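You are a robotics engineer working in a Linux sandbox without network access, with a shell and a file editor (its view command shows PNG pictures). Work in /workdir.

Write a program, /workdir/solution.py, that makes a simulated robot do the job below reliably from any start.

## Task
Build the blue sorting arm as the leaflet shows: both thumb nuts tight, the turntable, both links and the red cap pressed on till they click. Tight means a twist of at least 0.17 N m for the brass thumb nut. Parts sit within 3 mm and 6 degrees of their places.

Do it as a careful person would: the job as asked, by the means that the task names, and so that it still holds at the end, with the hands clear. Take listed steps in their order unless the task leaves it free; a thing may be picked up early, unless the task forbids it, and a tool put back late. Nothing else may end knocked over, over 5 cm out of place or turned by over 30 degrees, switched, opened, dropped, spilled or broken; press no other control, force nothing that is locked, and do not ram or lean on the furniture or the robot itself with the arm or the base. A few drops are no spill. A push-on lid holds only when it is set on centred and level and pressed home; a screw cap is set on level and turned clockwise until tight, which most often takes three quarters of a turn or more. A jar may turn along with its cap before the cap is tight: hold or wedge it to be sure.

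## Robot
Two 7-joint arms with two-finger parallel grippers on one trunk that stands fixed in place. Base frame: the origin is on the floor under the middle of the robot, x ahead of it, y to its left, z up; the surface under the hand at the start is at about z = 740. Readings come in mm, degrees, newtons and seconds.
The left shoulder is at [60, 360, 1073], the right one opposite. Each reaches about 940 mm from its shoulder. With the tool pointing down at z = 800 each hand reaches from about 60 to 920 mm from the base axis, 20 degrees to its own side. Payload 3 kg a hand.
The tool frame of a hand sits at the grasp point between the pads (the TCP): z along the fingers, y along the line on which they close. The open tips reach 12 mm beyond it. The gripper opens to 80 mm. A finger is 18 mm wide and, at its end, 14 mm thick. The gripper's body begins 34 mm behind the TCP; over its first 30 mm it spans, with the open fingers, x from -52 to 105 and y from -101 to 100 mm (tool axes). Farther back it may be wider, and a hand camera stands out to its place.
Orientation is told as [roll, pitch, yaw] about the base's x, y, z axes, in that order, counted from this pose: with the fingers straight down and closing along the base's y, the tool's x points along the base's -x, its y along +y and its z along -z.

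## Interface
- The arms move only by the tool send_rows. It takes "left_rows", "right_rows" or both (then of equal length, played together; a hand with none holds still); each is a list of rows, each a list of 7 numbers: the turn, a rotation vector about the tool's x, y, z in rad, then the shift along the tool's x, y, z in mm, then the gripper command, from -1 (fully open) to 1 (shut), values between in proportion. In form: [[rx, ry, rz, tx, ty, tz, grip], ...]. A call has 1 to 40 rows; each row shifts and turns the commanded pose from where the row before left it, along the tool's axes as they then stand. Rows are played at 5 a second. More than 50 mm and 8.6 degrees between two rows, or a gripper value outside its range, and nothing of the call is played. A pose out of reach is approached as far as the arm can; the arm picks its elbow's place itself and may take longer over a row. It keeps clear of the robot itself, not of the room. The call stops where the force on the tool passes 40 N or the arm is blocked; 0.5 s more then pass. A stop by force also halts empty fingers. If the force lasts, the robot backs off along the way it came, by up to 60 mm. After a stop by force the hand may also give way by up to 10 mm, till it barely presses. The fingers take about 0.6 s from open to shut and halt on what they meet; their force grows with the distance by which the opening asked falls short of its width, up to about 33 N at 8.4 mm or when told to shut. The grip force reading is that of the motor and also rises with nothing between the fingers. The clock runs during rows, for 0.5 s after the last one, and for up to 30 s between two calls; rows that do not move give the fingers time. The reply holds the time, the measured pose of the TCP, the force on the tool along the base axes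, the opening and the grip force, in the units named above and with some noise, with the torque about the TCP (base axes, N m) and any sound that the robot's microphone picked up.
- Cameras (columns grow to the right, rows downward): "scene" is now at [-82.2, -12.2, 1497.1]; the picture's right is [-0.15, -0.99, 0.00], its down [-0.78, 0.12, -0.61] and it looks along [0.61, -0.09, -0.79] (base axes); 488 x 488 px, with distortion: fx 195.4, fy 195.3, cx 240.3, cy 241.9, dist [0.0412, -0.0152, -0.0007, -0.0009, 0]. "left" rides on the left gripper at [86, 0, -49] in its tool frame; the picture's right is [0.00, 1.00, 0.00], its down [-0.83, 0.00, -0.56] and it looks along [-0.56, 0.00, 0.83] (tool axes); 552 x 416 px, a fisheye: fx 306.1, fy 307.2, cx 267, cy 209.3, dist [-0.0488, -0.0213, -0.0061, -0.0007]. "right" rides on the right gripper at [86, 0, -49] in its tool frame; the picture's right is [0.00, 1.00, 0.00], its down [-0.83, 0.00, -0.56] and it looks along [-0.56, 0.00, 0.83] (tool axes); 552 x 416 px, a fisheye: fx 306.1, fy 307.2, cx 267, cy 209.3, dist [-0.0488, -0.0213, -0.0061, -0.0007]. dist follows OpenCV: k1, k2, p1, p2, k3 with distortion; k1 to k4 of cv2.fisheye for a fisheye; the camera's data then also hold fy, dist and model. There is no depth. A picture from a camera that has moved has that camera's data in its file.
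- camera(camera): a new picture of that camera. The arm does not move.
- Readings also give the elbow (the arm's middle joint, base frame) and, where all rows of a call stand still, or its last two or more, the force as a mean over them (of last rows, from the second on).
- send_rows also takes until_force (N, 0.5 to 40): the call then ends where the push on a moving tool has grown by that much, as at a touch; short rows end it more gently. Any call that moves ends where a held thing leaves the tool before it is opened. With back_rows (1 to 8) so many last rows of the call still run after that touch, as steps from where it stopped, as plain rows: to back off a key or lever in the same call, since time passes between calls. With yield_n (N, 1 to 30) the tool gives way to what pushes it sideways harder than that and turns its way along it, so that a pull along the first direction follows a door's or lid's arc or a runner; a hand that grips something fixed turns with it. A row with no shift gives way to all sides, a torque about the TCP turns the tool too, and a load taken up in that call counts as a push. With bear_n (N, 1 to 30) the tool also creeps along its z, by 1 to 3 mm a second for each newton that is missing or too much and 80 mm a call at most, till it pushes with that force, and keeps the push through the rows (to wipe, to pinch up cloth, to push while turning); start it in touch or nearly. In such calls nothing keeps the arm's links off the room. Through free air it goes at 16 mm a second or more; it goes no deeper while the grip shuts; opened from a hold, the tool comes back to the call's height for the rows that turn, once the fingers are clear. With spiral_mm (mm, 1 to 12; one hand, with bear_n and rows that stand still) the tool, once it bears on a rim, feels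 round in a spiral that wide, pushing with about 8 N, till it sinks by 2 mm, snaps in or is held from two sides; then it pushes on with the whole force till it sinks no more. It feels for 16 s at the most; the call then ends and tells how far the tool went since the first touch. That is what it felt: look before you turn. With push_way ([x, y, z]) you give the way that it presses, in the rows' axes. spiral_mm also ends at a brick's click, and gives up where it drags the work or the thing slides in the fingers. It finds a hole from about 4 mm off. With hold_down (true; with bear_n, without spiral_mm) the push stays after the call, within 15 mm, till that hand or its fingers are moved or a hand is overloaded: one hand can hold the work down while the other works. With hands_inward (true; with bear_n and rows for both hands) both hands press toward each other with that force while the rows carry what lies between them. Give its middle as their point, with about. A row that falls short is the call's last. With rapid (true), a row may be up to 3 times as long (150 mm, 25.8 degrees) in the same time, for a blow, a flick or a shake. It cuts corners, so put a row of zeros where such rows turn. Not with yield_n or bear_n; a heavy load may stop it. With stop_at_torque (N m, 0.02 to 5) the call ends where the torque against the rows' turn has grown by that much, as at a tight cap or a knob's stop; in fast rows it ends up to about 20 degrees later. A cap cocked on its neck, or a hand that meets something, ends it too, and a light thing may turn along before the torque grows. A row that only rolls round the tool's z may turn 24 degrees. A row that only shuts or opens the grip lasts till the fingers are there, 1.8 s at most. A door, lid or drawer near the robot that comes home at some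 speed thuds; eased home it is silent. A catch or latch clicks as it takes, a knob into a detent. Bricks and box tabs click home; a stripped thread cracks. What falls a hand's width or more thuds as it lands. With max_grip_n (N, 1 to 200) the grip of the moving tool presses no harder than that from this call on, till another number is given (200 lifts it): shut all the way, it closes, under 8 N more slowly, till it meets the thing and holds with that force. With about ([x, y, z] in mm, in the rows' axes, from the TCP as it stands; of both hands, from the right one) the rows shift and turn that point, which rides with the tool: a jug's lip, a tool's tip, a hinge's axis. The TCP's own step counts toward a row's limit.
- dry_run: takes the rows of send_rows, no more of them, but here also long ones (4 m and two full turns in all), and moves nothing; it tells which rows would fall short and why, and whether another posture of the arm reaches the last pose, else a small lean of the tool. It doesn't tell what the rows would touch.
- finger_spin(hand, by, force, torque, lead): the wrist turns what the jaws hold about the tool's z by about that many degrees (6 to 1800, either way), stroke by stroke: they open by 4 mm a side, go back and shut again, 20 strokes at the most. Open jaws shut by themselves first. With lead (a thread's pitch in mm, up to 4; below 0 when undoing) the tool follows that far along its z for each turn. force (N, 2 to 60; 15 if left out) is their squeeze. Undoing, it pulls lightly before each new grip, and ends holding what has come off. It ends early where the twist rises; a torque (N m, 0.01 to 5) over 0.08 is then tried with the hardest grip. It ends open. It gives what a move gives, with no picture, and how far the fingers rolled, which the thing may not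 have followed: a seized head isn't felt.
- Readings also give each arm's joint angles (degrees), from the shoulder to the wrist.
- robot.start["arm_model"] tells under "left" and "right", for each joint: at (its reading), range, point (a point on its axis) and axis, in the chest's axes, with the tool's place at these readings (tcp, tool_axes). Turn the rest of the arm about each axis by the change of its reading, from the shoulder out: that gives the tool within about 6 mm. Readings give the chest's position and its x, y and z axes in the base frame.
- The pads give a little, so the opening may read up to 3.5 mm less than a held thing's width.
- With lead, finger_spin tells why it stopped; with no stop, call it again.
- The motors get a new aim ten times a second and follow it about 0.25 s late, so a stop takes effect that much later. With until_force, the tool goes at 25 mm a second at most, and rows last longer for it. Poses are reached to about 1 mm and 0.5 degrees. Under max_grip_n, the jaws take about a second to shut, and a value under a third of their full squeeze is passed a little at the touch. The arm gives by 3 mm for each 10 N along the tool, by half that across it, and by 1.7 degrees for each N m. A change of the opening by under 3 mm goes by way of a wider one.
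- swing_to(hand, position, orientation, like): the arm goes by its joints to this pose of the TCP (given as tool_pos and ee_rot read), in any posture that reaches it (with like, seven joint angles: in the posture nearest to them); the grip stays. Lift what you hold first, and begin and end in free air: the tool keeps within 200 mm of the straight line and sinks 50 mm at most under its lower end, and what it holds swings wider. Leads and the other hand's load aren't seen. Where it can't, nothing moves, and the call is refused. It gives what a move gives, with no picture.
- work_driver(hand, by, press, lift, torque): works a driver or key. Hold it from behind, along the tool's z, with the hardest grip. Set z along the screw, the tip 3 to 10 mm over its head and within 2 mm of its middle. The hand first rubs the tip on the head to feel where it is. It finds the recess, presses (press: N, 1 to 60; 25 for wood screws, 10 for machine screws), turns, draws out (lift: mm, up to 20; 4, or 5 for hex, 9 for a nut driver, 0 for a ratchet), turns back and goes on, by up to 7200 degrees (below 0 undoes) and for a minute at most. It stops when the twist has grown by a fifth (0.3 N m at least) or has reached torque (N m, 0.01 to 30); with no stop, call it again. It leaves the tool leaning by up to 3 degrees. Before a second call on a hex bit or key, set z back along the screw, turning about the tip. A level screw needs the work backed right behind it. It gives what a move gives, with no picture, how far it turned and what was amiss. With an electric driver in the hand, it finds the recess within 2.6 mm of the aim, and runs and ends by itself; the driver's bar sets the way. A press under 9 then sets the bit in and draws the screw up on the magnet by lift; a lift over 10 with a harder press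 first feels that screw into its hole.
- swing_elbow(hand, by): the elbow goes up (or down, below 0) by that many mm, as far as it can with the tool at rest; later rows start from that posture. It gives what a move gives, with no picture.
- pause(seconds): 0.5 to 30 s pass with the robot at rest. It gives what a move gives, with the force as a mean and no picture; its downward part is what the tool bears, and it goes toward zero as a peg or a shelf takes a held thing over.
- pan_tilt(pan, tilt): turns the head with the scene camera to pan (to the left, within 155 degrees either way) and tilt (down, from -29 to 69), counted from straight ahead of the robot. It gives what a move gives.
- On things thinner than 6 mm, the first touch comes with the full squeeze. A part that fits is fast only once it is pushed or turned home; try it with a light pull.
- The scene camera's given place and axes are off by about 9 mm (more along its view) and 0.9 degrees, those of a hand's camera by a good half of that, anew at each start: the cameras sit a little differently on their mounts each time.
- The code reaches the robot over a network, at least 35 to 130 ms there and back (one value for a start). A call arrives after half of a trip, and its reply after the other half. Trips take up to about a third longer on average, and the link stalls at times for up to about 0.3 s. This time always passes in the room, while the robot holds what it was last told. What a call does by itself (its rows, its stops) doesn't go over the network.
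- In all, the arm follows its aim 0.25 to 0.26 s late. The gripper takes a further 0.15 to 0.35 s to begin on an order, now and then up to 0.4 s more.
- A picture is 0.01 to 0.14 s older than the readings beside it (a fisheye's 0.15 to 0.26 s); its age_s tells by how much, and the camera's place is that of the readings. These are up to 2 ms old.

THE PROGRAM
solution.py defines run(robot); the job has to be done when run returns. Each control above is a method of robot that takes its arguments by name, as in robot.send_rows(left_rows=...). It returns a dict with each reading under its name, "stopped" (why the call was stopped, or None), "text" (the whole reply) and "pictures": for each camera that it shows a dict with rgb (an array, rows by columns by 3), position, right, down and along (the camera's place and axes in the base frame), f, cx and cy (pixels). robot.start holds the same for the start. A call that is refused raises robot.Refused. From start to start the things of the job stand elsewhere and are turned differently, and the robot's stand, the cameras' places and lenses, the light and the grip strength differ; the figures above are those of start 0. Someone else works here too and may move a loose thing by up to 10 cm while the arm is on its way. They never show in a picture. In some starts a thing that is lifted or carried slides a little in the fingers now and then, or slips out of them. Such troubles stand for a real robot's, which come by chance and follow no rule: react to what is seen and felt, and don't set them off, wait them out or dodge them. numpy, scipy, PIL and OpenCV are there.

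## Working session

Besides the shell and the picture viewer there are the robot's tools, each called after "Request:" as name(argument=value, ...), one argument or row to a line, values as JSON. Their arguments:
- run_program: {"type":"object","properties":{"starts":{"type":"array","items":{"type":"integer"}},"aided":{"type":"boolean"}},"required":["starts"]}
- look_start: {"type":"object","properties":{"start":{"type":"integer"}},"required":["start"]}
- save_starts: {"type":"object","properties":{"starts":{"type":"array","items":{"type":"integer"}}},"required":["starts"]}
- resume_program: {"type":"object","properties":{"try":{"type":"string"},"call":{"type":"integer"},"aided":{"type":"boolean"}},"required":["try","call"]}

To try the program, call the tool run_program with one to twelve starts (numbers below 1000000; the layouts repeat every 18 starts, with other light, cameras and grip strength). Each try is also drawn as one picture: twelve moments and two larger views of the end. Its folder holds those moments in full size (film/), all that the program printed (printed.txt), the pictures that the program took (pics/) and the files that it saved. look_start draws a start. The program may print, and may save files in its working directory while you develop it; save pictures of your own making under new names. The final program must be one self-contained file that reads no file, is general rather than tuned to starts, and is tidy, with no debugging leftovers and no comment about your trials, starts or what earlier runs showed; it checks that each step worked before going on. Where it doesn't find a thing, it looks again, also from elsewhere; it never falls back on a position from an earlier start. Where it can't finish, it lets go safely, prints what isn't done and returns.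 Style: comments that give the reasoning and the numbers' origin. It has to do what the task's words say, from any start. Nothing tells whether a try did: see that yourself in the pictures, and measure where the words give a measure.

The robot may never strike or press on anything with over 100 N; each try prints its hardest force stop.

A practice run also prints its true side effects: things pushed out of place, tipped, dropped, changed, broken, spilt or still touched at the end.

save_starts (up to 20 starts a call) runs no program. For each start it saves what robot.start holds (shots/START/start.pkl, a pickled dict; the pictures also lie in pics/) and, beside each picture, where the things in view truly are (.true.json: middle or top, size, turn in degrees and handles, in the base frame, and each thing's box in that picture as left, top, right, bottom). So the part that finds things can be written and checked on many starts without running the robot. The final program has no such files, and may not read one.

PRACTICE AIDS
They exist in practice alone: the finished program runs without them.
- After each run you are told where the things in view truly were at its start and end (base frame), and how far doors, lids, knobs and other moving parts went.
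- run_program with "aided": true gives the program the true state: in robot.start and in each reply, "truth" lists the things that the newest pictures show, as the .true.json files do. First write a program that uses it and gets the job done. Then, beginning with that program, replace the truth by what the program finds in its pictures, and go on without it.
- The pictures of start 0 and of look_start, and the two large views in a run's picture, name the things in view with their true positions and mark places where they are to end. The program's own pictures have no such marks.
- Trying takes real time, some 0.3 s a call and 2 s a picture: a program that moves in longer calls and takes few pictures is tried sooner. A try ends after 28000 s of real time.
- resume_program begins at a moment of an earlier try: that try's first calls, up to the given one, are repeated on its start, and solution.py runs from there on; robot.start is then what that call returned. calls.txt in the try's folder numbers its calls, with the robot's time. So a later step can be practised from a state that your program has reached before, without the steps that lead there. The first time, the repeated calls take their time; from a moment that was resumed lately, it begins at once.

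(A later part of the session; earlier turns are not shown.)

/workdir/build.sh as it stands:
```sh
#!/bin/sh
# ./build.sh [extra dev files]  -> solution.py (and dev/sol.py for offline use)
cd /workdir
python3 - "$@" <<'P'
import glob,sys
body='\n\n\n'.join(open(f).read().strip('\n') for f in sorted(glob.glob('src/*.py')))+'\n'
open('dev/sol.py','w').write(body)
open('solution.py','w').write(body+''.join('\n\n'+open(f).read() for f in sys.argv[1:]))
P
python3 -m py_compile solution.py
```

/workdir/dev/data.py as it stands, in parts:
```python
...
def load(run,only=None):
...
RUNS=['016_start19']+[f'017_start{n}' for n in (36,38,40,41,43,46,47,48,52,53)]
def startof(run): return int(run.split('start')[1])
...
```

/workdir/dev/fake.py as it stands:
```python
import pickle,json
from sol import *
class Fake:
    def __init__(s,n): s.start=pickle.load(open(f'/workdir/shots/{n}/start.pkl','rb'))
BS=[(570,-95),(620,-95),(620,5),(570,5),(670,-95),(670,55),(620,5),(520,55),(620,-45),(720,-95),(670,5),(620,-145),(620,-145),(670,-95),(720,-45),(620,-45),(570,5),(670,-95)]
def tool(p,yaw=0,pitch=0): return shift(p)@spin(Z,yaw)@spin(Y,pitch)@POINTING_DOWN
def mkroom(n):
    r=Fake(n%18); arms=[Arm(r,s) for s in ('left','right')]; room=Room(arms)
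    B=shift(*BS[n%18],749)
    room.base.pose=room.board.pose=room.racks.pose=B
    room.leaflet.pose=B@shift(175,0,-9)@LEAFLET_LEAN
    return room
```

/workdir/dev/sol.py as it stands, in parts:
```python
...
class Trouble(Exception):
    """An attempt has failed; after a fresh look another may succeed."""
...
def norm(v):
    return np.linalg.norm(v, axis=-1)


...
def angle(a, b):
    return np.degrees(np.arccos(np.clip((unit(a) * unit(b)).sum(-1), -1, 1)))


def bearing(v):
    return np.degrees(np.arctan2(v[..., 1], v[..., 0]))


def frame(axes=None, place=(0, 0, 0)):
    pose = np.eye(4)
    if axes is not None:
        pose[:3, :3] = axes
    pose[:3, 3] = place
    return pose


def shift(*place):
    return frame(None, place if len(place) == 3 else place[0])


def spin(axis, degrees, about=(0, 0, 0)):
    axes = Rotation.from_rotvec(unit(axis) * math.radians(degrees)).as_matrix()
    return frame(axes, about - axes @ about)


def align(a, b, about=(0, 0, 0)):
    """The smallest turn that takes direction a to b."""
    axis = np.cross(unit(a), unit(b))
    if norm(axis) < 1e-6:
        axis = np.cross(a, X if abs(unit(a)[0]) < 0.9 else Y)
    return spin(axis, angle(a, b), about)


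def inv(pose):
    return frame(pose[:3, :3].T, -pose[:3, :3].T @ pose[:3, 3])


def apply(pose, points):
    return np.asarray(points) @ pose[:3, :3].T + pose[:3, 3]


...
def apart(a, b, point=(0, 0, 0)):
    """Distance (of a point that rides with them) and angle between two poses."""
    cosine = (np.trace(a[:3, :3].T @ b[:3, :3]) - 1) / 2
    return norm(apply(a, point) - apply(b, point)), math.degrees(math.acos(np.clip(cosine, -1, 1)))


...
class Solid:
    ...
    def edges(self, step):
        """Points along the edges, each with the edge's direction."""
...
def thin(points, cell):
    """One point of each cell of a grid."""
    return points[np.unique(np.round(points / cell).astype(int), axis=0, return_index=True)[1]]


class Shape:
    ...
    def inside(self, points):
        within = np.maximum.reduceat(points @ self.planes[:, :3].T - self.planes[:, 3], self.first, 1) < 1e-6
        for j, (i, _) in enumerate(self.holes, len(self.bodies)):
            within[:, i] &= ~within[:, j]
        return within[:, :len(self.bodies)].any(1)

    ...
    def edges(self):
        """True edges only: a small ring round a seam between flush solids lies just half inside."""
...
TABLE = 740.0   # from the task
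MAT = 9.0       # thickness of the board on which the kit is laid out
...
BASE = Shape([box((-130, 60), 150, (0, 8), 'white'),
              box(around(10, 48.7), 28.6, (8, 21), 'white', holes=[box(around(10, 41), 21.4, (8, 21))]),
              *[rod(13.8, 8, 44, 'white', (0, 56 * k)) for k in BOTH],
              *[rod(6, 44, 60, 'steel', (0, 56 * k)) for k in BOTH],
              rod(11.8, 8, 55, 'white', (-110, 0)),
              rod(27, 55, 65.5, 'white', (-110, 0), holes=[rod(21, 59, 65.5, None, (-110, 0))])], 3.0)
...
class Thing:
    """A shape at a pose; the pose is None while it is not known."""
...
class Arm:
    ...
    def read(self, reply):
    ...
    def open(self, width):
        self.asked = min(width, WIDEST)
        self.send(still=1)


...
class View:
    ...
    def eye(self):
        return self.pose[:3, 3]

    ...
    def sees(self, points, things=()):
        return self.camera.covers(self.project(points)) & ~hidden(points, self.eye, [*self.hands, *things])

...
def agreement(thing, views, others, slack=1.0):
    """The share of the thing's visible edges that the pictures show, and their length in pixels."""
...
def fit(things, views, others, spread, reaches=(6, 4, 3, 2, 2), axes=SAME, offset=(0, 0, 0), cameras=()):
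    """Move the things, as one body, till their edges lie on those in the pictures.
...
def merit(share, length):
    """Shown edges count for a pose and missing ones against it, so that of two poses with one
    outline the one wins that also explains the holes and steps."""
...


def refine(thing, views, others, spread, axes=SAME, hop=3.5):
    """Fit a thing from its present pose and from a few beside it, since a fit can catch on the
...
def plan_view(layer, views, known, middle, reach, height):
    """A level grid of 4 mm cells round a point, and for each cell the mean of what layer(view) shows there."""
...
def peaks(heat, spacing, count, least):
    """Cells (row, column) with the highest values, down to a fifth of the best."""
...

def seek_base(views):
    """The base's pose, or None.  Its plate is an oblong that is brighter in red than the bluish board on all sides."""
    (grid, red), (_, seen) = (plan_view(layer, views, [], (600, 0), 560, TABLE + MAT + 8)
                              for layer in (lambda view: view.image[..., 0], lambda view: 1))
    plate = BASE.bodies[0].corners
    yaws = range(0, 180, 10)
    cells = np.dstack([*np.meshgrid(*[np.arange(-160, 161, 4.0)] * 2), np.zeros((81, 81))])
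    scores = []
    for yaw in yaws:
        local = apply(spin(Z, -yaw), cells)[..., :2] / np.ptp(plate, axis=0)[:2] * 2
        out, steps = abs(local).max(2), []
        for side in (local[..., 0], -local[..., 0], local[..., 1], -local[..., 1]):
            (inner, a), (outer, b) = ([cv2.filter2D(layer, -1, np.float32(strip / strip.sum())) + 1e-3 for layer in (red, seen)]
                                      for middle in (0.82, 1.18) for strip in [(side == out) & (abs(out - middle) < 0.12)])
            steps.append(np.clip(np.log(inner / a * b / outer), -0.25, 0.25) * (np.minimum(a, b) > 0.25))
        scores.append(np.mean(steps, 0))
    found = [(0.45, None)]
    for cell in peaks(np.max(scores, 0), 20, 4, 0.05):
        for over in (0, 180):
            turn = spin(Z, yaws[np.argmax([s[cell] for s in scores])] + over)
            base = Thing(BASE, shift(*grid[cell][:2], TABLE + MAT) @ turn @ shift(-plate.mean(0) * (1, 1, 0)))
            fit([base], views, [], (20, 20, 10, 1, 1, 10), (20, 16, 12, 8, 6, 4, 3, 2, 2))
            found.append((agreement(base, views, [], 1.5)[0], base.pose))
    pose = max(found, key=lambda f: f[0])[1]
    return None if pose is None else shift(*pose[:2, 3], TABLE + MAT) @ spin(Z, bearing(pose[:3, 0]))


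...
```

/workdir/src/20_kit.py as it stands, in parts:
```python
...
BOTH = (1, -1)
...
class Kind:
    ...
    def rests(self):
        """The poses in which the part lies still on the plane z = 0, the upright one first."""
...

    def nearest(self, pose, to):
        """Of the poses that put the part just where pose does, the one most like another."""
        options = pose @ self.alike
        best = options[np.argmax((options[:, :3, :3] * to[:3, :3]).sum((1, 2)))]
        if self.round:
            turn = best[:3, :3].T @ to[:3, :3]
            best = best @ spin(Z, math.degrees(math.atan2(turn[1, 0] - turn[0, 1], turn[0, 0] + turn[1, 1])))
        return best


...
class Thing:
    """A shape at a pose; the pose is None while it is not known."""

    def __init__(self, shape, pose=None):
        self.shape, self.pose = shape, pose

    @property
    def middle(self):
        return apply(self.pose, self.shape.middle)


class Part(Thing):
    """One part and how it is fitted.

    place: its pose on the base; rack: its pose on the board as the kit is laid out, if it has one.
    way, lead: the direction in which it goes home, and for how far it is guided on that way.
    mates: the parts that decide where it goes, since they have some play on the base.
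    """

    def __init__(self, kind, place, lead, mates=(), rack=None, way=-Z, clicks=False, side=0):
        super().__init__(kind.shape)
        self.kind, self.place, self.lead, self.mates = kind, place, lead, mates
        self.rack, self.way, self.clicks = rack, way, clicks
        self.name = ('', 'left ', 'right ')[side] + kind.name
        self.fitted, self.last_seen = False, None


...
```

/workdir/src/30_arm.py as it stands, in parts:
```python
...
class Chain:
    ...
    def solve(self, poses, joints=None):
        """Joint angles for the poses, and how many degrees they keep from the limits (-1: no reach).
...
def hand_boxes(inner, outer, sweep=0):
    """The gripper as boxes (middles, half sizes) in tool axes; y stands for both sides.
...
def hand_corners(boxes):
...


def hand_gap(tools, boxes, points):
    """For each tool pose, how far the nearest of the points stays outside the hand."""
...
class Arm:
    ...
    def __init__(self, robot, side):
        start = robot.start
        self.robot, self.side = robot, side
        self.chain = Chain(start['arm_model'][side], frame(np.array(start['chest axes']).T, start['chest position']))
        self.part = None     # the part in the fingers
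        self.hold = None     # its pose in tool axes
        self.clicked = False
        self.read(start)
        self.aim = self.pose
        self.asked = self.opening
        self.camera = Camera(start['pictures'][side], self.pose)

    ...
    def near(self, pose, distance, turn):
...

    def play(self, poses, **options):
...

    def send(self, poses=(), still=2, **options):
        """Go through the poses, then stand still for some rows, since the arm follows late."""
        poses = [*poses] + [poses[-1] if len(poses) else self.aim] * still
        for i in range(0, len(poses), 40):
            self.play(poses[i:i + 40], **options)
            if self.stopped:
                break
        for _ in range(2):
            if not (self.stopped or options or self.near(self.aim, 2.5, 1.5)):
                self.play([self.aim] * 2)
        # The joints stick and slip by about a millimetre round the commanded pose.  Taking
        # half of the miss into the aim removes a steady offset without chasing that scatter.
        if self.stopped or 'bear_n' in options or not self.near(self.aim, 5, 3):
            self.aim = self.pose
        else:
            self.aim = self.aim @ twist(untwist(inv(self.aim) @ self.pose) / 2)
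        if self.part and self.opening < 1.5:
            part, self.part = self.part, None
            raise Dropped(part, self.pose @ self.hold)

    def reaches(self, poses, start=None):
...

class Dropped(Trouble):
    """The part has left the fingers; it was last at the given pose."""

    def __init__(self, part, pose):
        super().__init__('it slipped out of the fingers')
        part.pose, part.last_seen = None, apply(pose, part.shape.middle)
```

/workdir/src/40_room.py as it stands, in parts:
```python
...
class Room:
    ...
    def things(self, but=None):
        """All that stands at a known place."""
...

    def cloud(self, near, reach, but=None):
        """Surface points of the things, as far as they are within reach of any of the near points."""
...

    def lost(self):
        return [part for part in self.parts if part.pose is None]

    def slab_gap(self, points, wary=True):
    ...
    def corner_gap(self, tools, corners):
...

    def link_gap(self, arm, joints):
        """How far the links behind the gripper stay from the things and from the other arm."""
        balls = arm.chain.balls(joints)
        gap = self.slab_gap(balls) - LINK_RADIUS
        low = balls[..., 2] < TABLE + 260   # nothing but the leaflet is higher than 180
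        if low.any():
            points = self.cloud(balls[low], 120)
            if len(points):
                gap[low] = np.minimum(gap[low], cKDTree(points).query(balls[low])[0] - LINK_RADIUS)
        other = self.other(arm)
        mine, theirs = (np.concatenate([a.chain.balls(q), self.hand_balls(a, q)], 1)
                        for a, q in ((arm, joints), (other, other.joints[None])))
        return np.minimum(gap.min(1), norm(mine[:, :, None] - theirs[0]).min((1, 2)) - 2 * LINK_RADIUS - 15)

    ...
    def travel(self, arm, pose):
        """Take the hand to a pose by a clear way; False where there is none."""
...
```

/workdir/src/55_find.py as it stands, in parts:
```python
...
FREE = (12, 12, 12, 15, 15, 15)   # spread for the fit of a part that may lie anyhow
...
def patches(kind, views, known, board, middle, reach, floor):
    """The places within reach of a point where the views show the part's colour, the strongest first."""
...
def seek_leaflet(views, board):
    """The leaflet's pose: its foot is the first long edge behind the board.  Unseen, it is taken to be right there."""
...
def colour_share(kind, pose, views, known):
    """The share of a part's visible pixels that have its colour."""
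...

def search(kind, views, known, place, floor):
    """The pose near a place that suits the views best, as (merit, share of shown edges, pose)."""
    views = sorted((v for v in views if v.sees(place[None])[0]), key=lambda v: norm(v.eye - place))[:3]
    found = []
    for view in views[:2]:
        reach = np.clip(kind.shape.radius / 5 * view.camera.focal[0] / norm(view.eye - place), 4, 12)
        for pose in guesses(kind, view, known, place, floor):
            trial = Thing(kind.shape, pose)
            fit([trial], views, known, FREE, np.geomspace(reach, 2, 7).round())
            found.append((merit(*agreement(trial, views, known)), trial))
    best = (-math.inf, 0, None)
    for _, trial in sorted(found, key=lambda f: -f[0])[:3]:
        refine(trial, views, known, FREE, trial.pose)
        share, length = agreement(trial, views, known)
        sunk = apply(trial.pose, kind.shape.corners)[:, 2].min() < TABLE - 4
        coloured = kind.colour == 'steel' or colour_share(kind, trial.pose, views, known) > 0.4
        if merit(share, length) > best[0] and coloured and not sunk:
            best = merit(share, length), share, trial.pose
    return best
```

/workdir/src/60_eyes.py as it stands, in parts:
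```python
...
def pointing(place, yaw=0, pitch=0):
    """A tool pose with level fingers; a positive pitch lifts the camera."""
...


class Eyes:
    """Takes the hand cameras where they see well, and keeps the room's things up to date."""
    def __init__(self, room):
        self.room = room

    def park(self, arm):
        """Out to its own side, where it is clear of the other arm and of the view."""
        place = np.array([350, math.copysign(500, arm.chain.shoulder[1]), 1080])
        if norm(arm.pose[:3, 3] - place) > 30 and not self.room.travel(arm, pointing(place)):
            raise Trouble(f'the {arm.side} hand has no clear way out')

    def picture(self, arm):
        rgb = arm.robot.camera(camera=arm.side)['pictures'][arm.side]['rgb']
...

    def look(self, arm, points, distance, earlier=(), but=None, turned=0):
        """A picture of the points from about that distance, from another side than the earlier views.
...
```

```bash
cd /workdir && python3 - <<'P'
p='src/55_find.py'; s=open(p).read()
old=s[s.index("def seek_base("):s.index("    pose = max(found, key")]
new='''def seek_base(views):
    """The base's pose, or None.  All round its plate the picture steps down in red, to the bluish board."""
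    grid, red = plan_view(lambda view: view.image[..., 0], views, [], (600, 0), 560, TABLE + MAT + 8)
    level = cv2.GaussianBlur(np.log(red + 10), (0, 0), 1)
    slopes = np.dstack(np.gradient(level)[::-1]) * (cv2.erode(red, np.ones((7, 7))) > 30)[..., None]
    plate = BASE.bodies[0].corners
    length, width = np.ptp(plate, axis=0)[:2]
    yaws = range(0, 180, 4)
    scores = np.zeros((len(yaws), *red.shape), np.float32)
    for (i, yaw), side in itertools.product(enumerate(yaws), range(4)):
        out, along = spin(Z, yaw + 90 * side)[:2, :2].T
        depth, span = (width, length) if side % 2 else (length, width)
        steps = np.pad(np.clip(-slopes @ out / 0.025, -1, 1), 40)
        for column, row in np.round((out * depth / 2 + along * span * np.linspace(-0.45, 0.45, 10)[:, None]) / 4).astype(int):
            scores[i] += steps[40 + row:, 40 + column:][:len(red), :len(red)] / 40
    found = [(0.5, None)]
    for row, column in peaks(scores.max(0), 8, 4, 0.3):
        for over in (0, 180):
            turn = spin(Z, yaws[scores[:, row, column].argmax()] + over)
            base = Thing(BASE, shift(*grid[row, column, :2], TABLE + MAT) @ turn @ shift(-plate.mean(0) * (1, 1, 0)))
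            fit([base], views, [], (20, 20, 10, 1, 1, 10), (14, 10, 8, 6, 4, 3, 2, 2))
            found.append((agreement(base, views, [], 1.5)[0], base.pose))
'''
s=s.replace(old,new)
open(p,'w').write(s)
P
./build.sh && cd dev && cat > b1.py <<'P'
from data import *
import sol
_a=sol.agreement; A=[]
def ag(t,v,o,s):
    r=_a(t,v,o,s); A.append(round(r[0],2)); return r
sol.agreement=ag
for run in RUNS:
    V=load(run,only=range(0,40)); B=np.array(BS[startof(run)%18])
    out=[]
    for v in [v for v in V if v and v.tag=='first']:
        t=time.time(); A.clear(); p=seek_base([v]); 
        out.append(None if p is None else (np.round(p[:2,3]-B,1).tolist(), round(float(bearing(p[:3,0])),1), round(time.time()-t,1), np.sort(A)[::-1][:3].tolist()))
    print(run[-2:],out)
P
python3 b1.py
```

```text
19 [([2.9, 1.8], 0.0, 0.7, [0.93, 0.57, 0.37]), ([1.9, -10.6], 0.2, 0.6, [0.93, 0.51, 0.47])]
36 [([-8.1, 2.5], 0.0, 0.6, [0.92, 0.52, 0.37]), ([-8.3, -9.7], -0.2, 0.6, [0.94, 0.49, 0.48])]
38 [([-4.9, -4.3], -0.4, 0.6, [0.87, 0.53, 0.37]), ([-3.9, -9.9], -0.4, 0.6, [0.86, 0.49, 0.41])]
40 [([-2.7, 6.9], 0.1, 0.6, [0.9, 0.55, 0.38]), ([-3.4, -2.9], 0.1, 0.6, [0.89, 0.53, 0.49])]
41 [([-0.2, 6.8], 0.1, 0.5, [0.9, 0.49, 0.48])]
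43 [([-1.3, -3.3], 0.2, 0.6, [0.92, 0.52, 0.41])]
46 [([2.9, 4.8], 0.3, 0.6, [0.87, 0.5, 0.39]), ([-2.7, -2.3], -0.5, 0.6, [0.86, 0.49, 0.31])]
47 [([-4.8, -2.0], 0.6, 0.6, [0.91, 0.52, 0.36]), ([6.2, -1.9], 0.3, 0.6, [0.92, 0.56, 0.53])]
48 [([-4.6, 8.6], 0.5, 0.6, [0.88, 0.5, 0.44]), ([-3.9, -1.6], -0.4, 0.5, [0.93, 0.56, 0.42])]
52 [([6.7, -10.6], -0.3, 0.6, [0.85, 0.44, 0.39]), ([2.4, 2.3], 0.1, 0.6, [0.8, 0.42, 0.33])]
53 [([0.6, -0.8], 0.2, 0.5, [0.9, 0.55, 0.4]), ([0.0, 0.4], 0.0, 0.5, [0.9, 0.47, 0.45])]
```

```bash
cd /workdir && sed -i 's/found = \[(0.5, None)\]/found = [(0.65, None)]/' src/55_find.py && python3 - <<'P'
p='src/20_kit.py'; s=open(p).read()
s=s.replace('''    def nearest(self, pose, to):''','''    def rolled(self, pose):
        """A round part's pose, turned about its axis so that its y is level, as in its rests."""
        return pose @ spin(Z, bearing(-pose[2, :3])) if self.round else pose

    def levelled(self, pose):
        """The pose tipped about the centre of gravity to the nearest rest."""
        pose = self.rolled(pose)
        downs = np.array([pose[:3, :3] @ same[:3, :3] @ -rest[2, :3] for rest in self.rests for same in self.alike])
        return align(downs[downs[:, 2].argmin()], -Z, apply(pose, self.centre)) @ pose

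    def nearest(self, pose, to):''')
s=s.replace('''    @property
    def middle(self):
        return apply(self.pose, self.shape.middle)
''','''    @property
    def middle(self):
        return apply(self.pose, self.shape.middle)

    @property
    def bottom(self):
        return apply(self.pose, self.shape.corners)[:, 2].min()

    @property
    def marks(self):
        """A few points spread over its edges."""
        return apply(self.pose, thin(self.shape.edges[:, :3], self.shape.radius / 3))
''')
s=s.replace('''        self.fitted, self.last_seen = False, None
''','''        self.fitted = False     # it sits in its place
        self.last_seen = None   # where to look first when its pose is not known
        self.missing = False    # it has been sought in vain

    def lose(self, place=None):
        self.last_seen = self.middle if place is None else place
        self.pose, self.fitted, self.missing = None, False, False
''')
open(p,'w').write(s)

p='src/30_arm.py'; s=open(p).read()
s=s[:s.index("class Dropped(")].rstrip()+'\n'
s=s.replace('''        if self.part and self.opening < 1.5:
            part, self.part = self.part, None
            raise Dropped(part, self.pose @ self.hold)
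''','''        if self.part and self.stopped and not options:
            stopped = self.stopped
            self.play([self.aim] * 3)   # time for the fingers to shut, should they be empty
            self.stopped = stopped
        if self.part and self.opening < self.held_width - 3:
            self.part.lose(apply(self.pose @ self.hold, self.part.shape.middle))
            self.part = None
            raise Trouble('it slipped out of the fingers')
''')
s=s.replace('''        self.hold = None     # its pose in tool axes
''','''        self.hold = None     # its pose in tool axes
        self.held_width = 0.0
''')
open(p,'w').write(s)

p='src/40_room.py'; s=open(p).read()
s=s.replace('''        return [part for part in self.parts if part.pose is None]
''','''        return [part for part in self.parts if part.pose is None and not part.missing]

    def built(self):
        return [self.base] + [part for part in self.parts if part.fitted]

    def goal(self, part, back=0):
        """Where a part belongs, or so many mm before that on its way in.

        Its mates tell where; a round one can't tell how it is turned, and then the base does.
        """
        place = shift(-back * part.way) @ part.place
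        poses = np.array([mate.pose @ inv(mate.place) @ place for mate in part.mates] or [self.base.pose @ place])
        turns = [p[:3, :3] for p, mate in zip(poses, part.mates) if not mate.kind.round]
        axes = Rotation.from_matrix(turns).mean().as_matrix() if turns else (self.base.pose @ place)[:3, :3]
        return frame(axes, poses[:, :3, 3].mean(0))
''')
open(p,'w').write(s)

p='src/60_eyes.py'; s=open(p).read()
s=s.replace('''        self.room = room

    def park''','''        self.room = room
        self.active = room.arms[0]   # the arm at work; the other is parked
        self.build_views = []        # the latest pictures of the build

    def use(self, arm):
        self.park(self.room.other(arm))
        self.active = arm

    def park''')
s=s.replace('''        if norm(arm.pose[:3, 3] - place) > 30 and not self.room.travel(arm, pointing(place)):''','''        if not arm.near(pointing(place), 30, 10) and not self.room.travel(arm, pointing(place)):''')
s+='''
    def close_views(self, points, distance, but=None, count=2):
        """Pictures of the points from different sides, by the arm that is better placed."""
        def effort(arm):
            return abs(norm(points.mean(0) - arm.chain.shoulder) - 500) - 120 * (arm is self.active)

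        views = []
        for arm in sorted(self.room.arms, key=effort):
            self.use(arm)
            while len(views) < count and (view := self.look(arm, points, distance, views, but)):
                views.append(view)
            if len(views) == count:
                return views
        raise Trouble('there is no place to look from')

    def overviews(self, arm, places):
        """Pictures from high above the places, with the camera lifted so as to look nearly straight down."""
        self.use(arm)
        views = []
        for x, y in places:
            poses = [pointing((x - back, y, TABLE + 310), 0, pitch) for back, pitch in ((0, 15), (50, 0), (110, -15))]
            if any(self.room.travel(arm, pose) for pose in poses):
                views.append(self.picture(arm))
        return views

    def sweep(self, arm):
        """Overviews of the arm's half of the board and the table beside it."""
        side = np.sign(arm.chain.shoulder[1])
        return self.overviews(arm, apply(self.room.base.pose, [(-40, 330 * side, 0), (0, 60 * side, 0)])[:, :2])

    def survey(self):
        """Find the base, calibrate both cameras on it, and find the parts."""
        room, views = self.room, []
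        for arm in room.arms[::-1]:
            side = np.sign(arm.chain.shoulder[1])
            for place in ((560, 200 * side), (500, 0), (660, 60 * side), (450, 400 * side)):
                if room.base.pose is None:
                    views = self.overviews(arm, [place])
                    room.base.pose = seek_base(views) if views else None
        if room.base.pose is None:
            raise Trouble('the base is not to be found')
        self.follow_base()
        room.leaflet.pose = seek_leaflet(views, room.board.pose)
        close = []
        for arm in room.arms[::-1]:
            views += self.sweep(arm)
            # Views with the hand turned different ways tell the mount's error from the base's place.
            own = []
            while len(own) < 4 and (view := self.look(arm, room.base.marks + Z, 200, own, room.base, 60)):
                own.append(view)
            close += own
        cameras = [arm.camera for arm in room.arms]
        fit([room.base], views + close, [], (10, 10, 0.3, 0.1, 0.1, 3), (24, 18, 14, 10, 8, 6, 4, 3, 2, 2, 2),
            cameras=cameras)
        if any(agreement(room.base, [v for v in views + close if v.camera is c], [])[0] < 0.6 for c in cameras):
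            raise Trouble('the cameras do not agree on the base')
        self.follow_base()
        room.leaflet.pose = seek_leaflet(views, room.board.pose)
        self.build_views = close[-2:]

        racked = [part for part in room.parts if part.rack is not None]
        for part in racked:
            part.pose = room.board.pose @ part.rack
        for part in racked:
            if refine(part, nearest_views(views + close, part.middle, 4), room.things(part), (3, 3, 1, 3, 3, 3)) < 0.5:
                part.pose = None
        doubtful = []
        for part in sorted(room.lost(), key=lambda p: (p.kind.colour == 'steel', -p.shape.radius)):
            _, share, part.pose = self.candidates(part, views + close, room.board.middle, 520)[0]
            doubtful += [part] * (part.pose is not None and share < 0.7)
        for part in doubtful:
            self.measure(part)
        self.find_lost()

    def follow_base(self):
        self.room.board.pose = self.room.racks.pose = self.room.base.pose

    def candidates(self, part, views, middle, reach, floor=None):
        """Poses that the views suggest for a part, as search gives them, the best first."""
        room, known, found = self.room, self.room.things(part), [(-math.inf, 0, None)]
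        for place in patches(part.kind, views, known, room.board.pose, middle, reach, floor or TABLE + MAT):
            if not any(share > 0.65 and norm(apply(pose, part.shape.middle) - place) < part.shape.radius
                       for _, share, pose in found):
                found.append(search(part.kind, views, known, place, floor or room.floor(place)))
        return sorted(found, key=lambda f: -f[0])

    def find_lost(self):
        """Look for each lost part where it was last seen, then all over the table."""
        room, wide = self.room, []
        for part in room.lost():
            last = part.last_seen
            if last is not None:
                spot = np.array([*last[:2], TABLE + 20])
                views = self.close_views(spot + 40 * np.vstack([np.eye(3, 3), -np.eye(2, 3)]), 230, count=3)
                # A part that fell over the build may have come to rest on top of it.
                floors = [None] + [TABLE + h for h in (55, 85, 115) if norm(spot - room.base.middle) < 170]
                found = sorted((f for floor in floors for f in self.candidates(part, views, spot, 200, floor)),
                               key=lambda f: -f[0])
                if self.confirm(part, found):
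                    continue
            wide = wide or [view for arm in room.arms for view in self.sweep(arm)]
            part.missing = not self.confirm(part, self.candidates(part, wide, room.board.middle, 600))

    def confirm(self, part, candidates):
        for _, share, pose in candidates[:3]:
            if share > 0.35:
                part.pose = pose
                if self.measure(part):
                    return True
        return False

    def measure(self, part):
        """Take two close pictures of a loose part and fit its pose; False, and the part lost, if it isn't there."""
        room, kind, start = self.room, part.kind, part.pose
        views = self.close_views(part.marks, 130 + part.shape.radius, part)
        known, place, floor = room.things(part), part.middle, max(part.bottom, TABLE)
        if part.rack is not None:
            racked = room.board.pose @ part.rack
            if np.less(apart(kind.nearest(start, racked), racked, kind.centre), (6, 12)).all():
                part.pose = racked
                if refine(part, views, known, (2, 2, 0.3, 1.5, 1.5, 2), racked) > 0.55:
                    return True
        part.pose = start
        refine(part, views, known, FREE, start)
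        share, length = agreement(part, views, known)
        found = [search(kind, views, known, place, floor if floor > TABLE + 25 else room.floor(place))]
        if plausible(kind, part.pose, views, known):
            found.append((merit(share, length), share, part.pose))
        _, share, pose = max(found, key=lambda f: f[0])
        if share < 0.5:
            part.lose(place)
            return False
        # A part that is all but at rest on the floor is taken to be so, unless the pictures object.
        part.pose = kind.levelled(pose)
        part.pose = shift(0, 0, room.floor(part.middle) - part.bottom) @ part.pose
        if np.greater(apart(kind.nearest(part.pose, pose), pose, kind.centre), (3, 9)).any() \\
                or refine(part, views, known, (3, 3, 0.05, 0.05, 0.05, 5)) < share - 0.04:
            part.pose = pose
        part.pose, part.missing = kind.rolled(part.pose), False
        return True

    def check(self, view, part):
        """Just before a grip: are the part and its loose neighbours still where they were measured?"""
        room, measured = self.room, part.pose
        for other in room.parts:
            if other.pose is not None and not other.fitted and norm(other.middle - part.middle) < 170:
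                trial, known = Thing(other.shape, other.pose), room.things(other)
                if view.sees(other.marks).mean() > 0.7:
                    fit([trial], [view], known, (3, 3, 0.5, 1, 1, 5), (4, 3, 2))
                    share, length = agreement(trial, [view], known, 1.5)
                    coloured = other.kind.colour != 'steel' and colour_share(other.kind, other.pose, [view], known) > 0.4
                    if length > 60 and share < 0.35 and not coloured:
                        other.lose()
        if room.lost():
            raise Trouble(f'the {room.lost()[0].name} is not where it was')
        trial = Thing(part.shape, measured)
        share = refine(trial, [view], room.things(part), (3, 3, 0.3, 0.5, 0.5, 5))
        distance, turn = apart(part.kind.nearest(trial.pose, measured), measured, part.kind.centre)
        if share < 0.4 or distance > 2.5 or turn > 5:
            raise Trouble('it has moved since it was measured')

    def measure_build(self, views):
        """Fit the base and all that is on it as one body, since the board slides when pushed."""
        room, built = self.room, self.room.built()
        fit(built, views, [t for t in room.things() if t not in built], (2, 2, 0.1, 0.05, 0.05, 0.7), (4, 3, 2, 2))
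        self.follow_base()

    def measure_mates(self, part, views):
        for mate in part.mates:
            fit([mate], views, self.room.things(mate), (1, 1, 0.3, 1, 1, 1), (3, 2, 2))

    def measure_hold(self, arm):
        """See how the part sits in the fingers; where it has slid, the other hand's camera looks too."""
        room, part, gripped = self.room, arm.part, arm.pose @ arm.hold
        views, known = [self.picture(arm)], room.things()
        part.pose = gripped
        share = refine(part, views, known, (1.5, 0.3, 1.5, 1, 3, 1), arm.pose)
        distance, turn = apart(part.kind.nearest(part.pose, gripped), gripped, part.kind.centre)
        if share < 0.5 or distance > 2 or turn > 3:
            other = room.other(arm)
            second = self.look(other, part.marks, 170 + part.shape.radius)
            self.park(other)
            found = []
            for turn in (0, -12, 12, -25, 25):
                part.pose = spin(arm.pose[:3, 1], turn, arm.pose[:3, 3]) @ gripped
                share = refine(part, views + [second] * bool(second), known, (8, 0.5, 8, 2, 15, 2), arm.pose, 5)
                found.append((share - abs(turn) / 1000, part.pose))
            share, part.pose = max(found, key=lambda f: f[0])
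        if share < 0.4:
            part.pose = gripped
        arm.hold = inv(arm.pose) @ part.pose
        views[0].hands.append(Thing(part.shape, part.pose))
        return views[0]

    def verify(self, part, raised=0):
        """Look whether a part sits in its place, or so many mm above it; one that doesn't counts as loose again."""
        room, kind = self.room, part.kind
        part.fitted = False
        views = self.build_views = self.close_views(part.marks, 140 + part.shape.radius, part)
        self.measure_build(views)
        self.measure_mates(part, views)
        part.pose = goal = room.goal(part, raised)
        if refine(part, views, room.things(part), (2.5, 2.5, 2.5, 3, 3, 3), goal) < 0.45:
            part.lose(apply(goal, part.shape.middle))
        else:
            part.pose = kind.nearest(part.pose, goal)
            # The task allows 3 mm and 6 degrees.
            part.fitted = bool(np.less(apart(part.pose, goal, kind.centre), (2.5, 5.5)).all())
        return part.fitted
'''
open(p,'w').write(s)

p='src/55_find.py'; s=open(p).read()
s=s.replace('''def search(kind''','''def plausible(kind, pose, views, known):
    coloured = kind.colour == 'steel' or colour_share(kind, pose, views, known) > 0.4
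    return coloured and Thing(kind.shape, pose).bottom > TABLE - 4


def nearest_views(views, place, count):
    return sorted((v for v in views if v.sees(place[None])[0]), key=lambda v: norm(v.eye - place))[:count]


def search(kind''')
s=s.replace("    views = sorted((v for v in views if v.sees(place[None])[0]), key=lambda v: norm(v.eye - place))[:3]\n","    views = nearest_views(views, place, 3)\n")
s=s.replace('''        sunk = apply(trial.pose, kind.shape.corners)[:, 2].min() < TABLE - 4
        coloured = kind.colour == 'steel' or colour_share(kind, trial.pose, views, known) > 0.4
        if merit(share, length) > best[0] and coloured and not sunk:''','''        if merit(share, length) > best[0] and plausible(kind, trial.pose, views, known):''')
open(p,'w').write(s)
P
cat > src/70_grips.py <<'P'
# --------------------------------------------------------------------------------------------
# Choosing a grip
# --------------------------------------------------------------------------------------------

BACK = 56.0    # drawn back by this, the fingertips are 10 mm clear of anything that fits before the palm
SPARE = 8.0    # by how much the fingers open wider than the part


class Grips:
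    """Ways to hold a part: tool poses in the part's axes, with the width held and a cost."""

    def __init__(self, tools, widths, costs):
        self.tools, self.widths, self.costs = np.array(tools), np.array(widths, float), np.array(costs, float)


@functools.lru_cache(maxsize=None)
def all_grips(kind):
    """Each of the kind's holds, from every 15 degrees round its closing axis, with the pads more or less on it."""
    offsets = np.array(list(itertools.product((0, -3, 3, -5.5, 5.5, -8, 8), [0], (0, 2, 4, 6, 8, 10, 11.5))))
    plane = np.array(list(itertools.product(np.arange(-20.5, 21), [0], np.arange(-20.5, 21))))
    found = []
    for point, axis, width, cost in kind.holds:
        first = shift(point) @ align(Y, axis)
        faces = [kind.shape.inside(apply(first, plane + k * (width / 2 - 0.9) * Y)) for k in BOTH]
        contact = apply(first, plane[faces[0] & faces[1]])   # square millimetres where both pads would bear
        for turn, over in itertools.product(range(0, 360, 15), (0, 180)):
            tool = first @ spin(Y, turn) @ spin(Z, over)
            local = apply(inv(tool), contact) + offsets[:, None]
            areas = ((abs(local[..., 0]) < 9) & (abs(local[..., 2] - 0.5) < 11.5)).sum(1)
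            found += [(tool @ shift(-offset), width, cost + 40 / (area + 5) + abs(offset) @ (0.12, 0, 0.06))
                      for offset, area in zip(offsets, areas) if area >= 10]
    return Grips(*zip(*found))


class Station:
    """A place where the part is taken or set down, in any of some poses, with the cost of each grip there.

    out: the way the part goes from there, or comes.  Costs are first guessed from the tool's tilt,
    and only the promising ones are worked out.  shunned: tool poses at which an attempt has failed.
    """

    def __init__(self, room, arm, part, grips, poses, out, tilt_cost, shunned=(), taking=False):
        self.room, self.arm, self.part, self.grips, self.out, self.taking = room, arm, part, grips, out, taking
        self.poses = poses
        self.tools = poses[:, None] @ grips.tools
        tilts = angle(self.tools[..., :3, 2], -Z)
        self.costs = np.where(tilts < 76, tilts * tilt_cost, np.inf)
        for tool in shunned:
            self.costs += 1.5 * ((self.tools[..., :3, :3] * tool[:3, :3]).sum((2, 3)) > 2.85) \
                * (norm(self.tools[..., :3, 3] - tool[:3, 3]) < 12)
        floor = min(Thing(part.shape, poses[0]).bottom, TABLE + MAT)
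        lowest = (self.tools[..., 2, :3] @ hand_corners(hand_boxes(0, 20)).T).min(-1) + self.tools[..., 2, 3]
        self.costs[lowest < floor + 0.3] = np.inf
        self.known = np.isinf(self.costs)
        self.points = room.cloud(poses[:, :3, 3], 190 + 2 * part.shape.radius, part)

    def work_out(self, columns):
        rows, columns = np.nonzero(~self.known & np.isin(np.arange(self.known.shape[1]), columns))
        self.known[rows, columns] = True
        for width in np.unique(self.grips.widths[columns]):
            which = self.grips.widths[columns] == width
            cells = rows[which], columns[which]
            self.costs[cells] += self.cost(self.tools[cells], self.grips.tools[cells[1]], width)

    def cost(self, tools, grips, width):
        """The price of narrow gaps and of joints near their limits; infinite where the hand doesn't fit or reach."""
        room, chain = self.room, self.arm.chain
        costs, left = np.zeros(len(tools)), np.arange(len(tools))

        def charge(test, least, ample, price):
            nonlocal left
            if len(left):
                margin = test(left)
                costs[left] += np.where(margin < least, np.inf, price * np.maximum(1 - margin / ample, 0))
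                left = left[margin >= least]

        opened, shut = hand_boxes(width, width + SPARE, BACK), hand_boxes(width, width)
        points = self.points[norm(self.points - tools[:, :3, 3].mean(0)) < 200 + np.ptp(tools[:, :3, 3], axis=0).max()]
        charge(lambda i: room.corner_gap(tools[i], hand_corners(opened)), 0.3, 2, 0.4)
        if self.taking:   # all of the part but the faces that are held
            charge(lambda i: hand_gap(grips[i], hand_boxes(width + 6, width + SPARE, BACK), self.part.shape.cloud), 1.2, 3, 1)
        charge(lambda i: hand_gap(tools[i], opened, points), 1.0, 6, 2)
        for share in (0.4, 1):
            charge(lambda i: hand_gap(shift(share * self.out) @ tools[i], shut, points), 1.0, 4, 1)
        joints = np.zeros((len(tools), 7))

        def reach(i):
            joints[i], spare = chain.solve(tools[i])
            ends = (tools[i] @ shift(-BACK * Z), shift(self.out) @ tools[i])
            return np.min([spare] + [chain.solve(end, joints[i])[1] for end in ends], 0)

        charge(reach, 4, 25, 2)
        charge(lambda i: room.link_gap(self.arm, joints[i], alone=True), 8, 25, 1)
        return costs

    def best(self, column):
        """The tool's pose and the part's for a grip."""
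        row = self.costs[:, column].argmin()
        return self.tools[row, column], self.poses[row]


def best_grip(grips, stations, limit=math.inf):
    """The total cost and number of a grip within 0.5 of the cheapest, or None if there is none under the limit."""
    columns = np.arange(len(grips.costs))
    while True:
        totals = grips.costs + sum(s.costs.min(0) for s in stations)
        settled = np.all([s.known[s.costs.argmin(0), columns] for s in stations], 0)
        done, open_ = np.where(settled, totals, np.inf), np.where(settled, np.inf, totals)
        if open_.min() >= min(done.min() - 0.5, limit):
            return (done.min(), done.argmin()) if done.min() < limit else None
        batch = np.argsort(open_)[:60]
        for station in stations:
            batch = batch[np.isfinite(open_[batch] + sum(s.costs[:, batch].min(0) for s in stations))]
            station.work_out(batch)
P
python3 - <<'P'
p='/workdir/src/40_room.py'; s=open(p).read()
s=s.replace('''    def link_gap(self, arm, joints):
        """How far the links behind the gripper stay from the things and from the other arm."""''','''    def link_gap(self, arm, joints, alone=False):
        """How far the links behind the gripper stay from the things and, unless alone, from the other arm."""''')
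s=s.replace('''        other = self.other(arm)
        mine, theirs''','''        if alone:
            return gap.min(1)
        other = self.other(arm)
        mine, theirs''')
open(p,'w').write(s)
P
```

```text
(no output)
```

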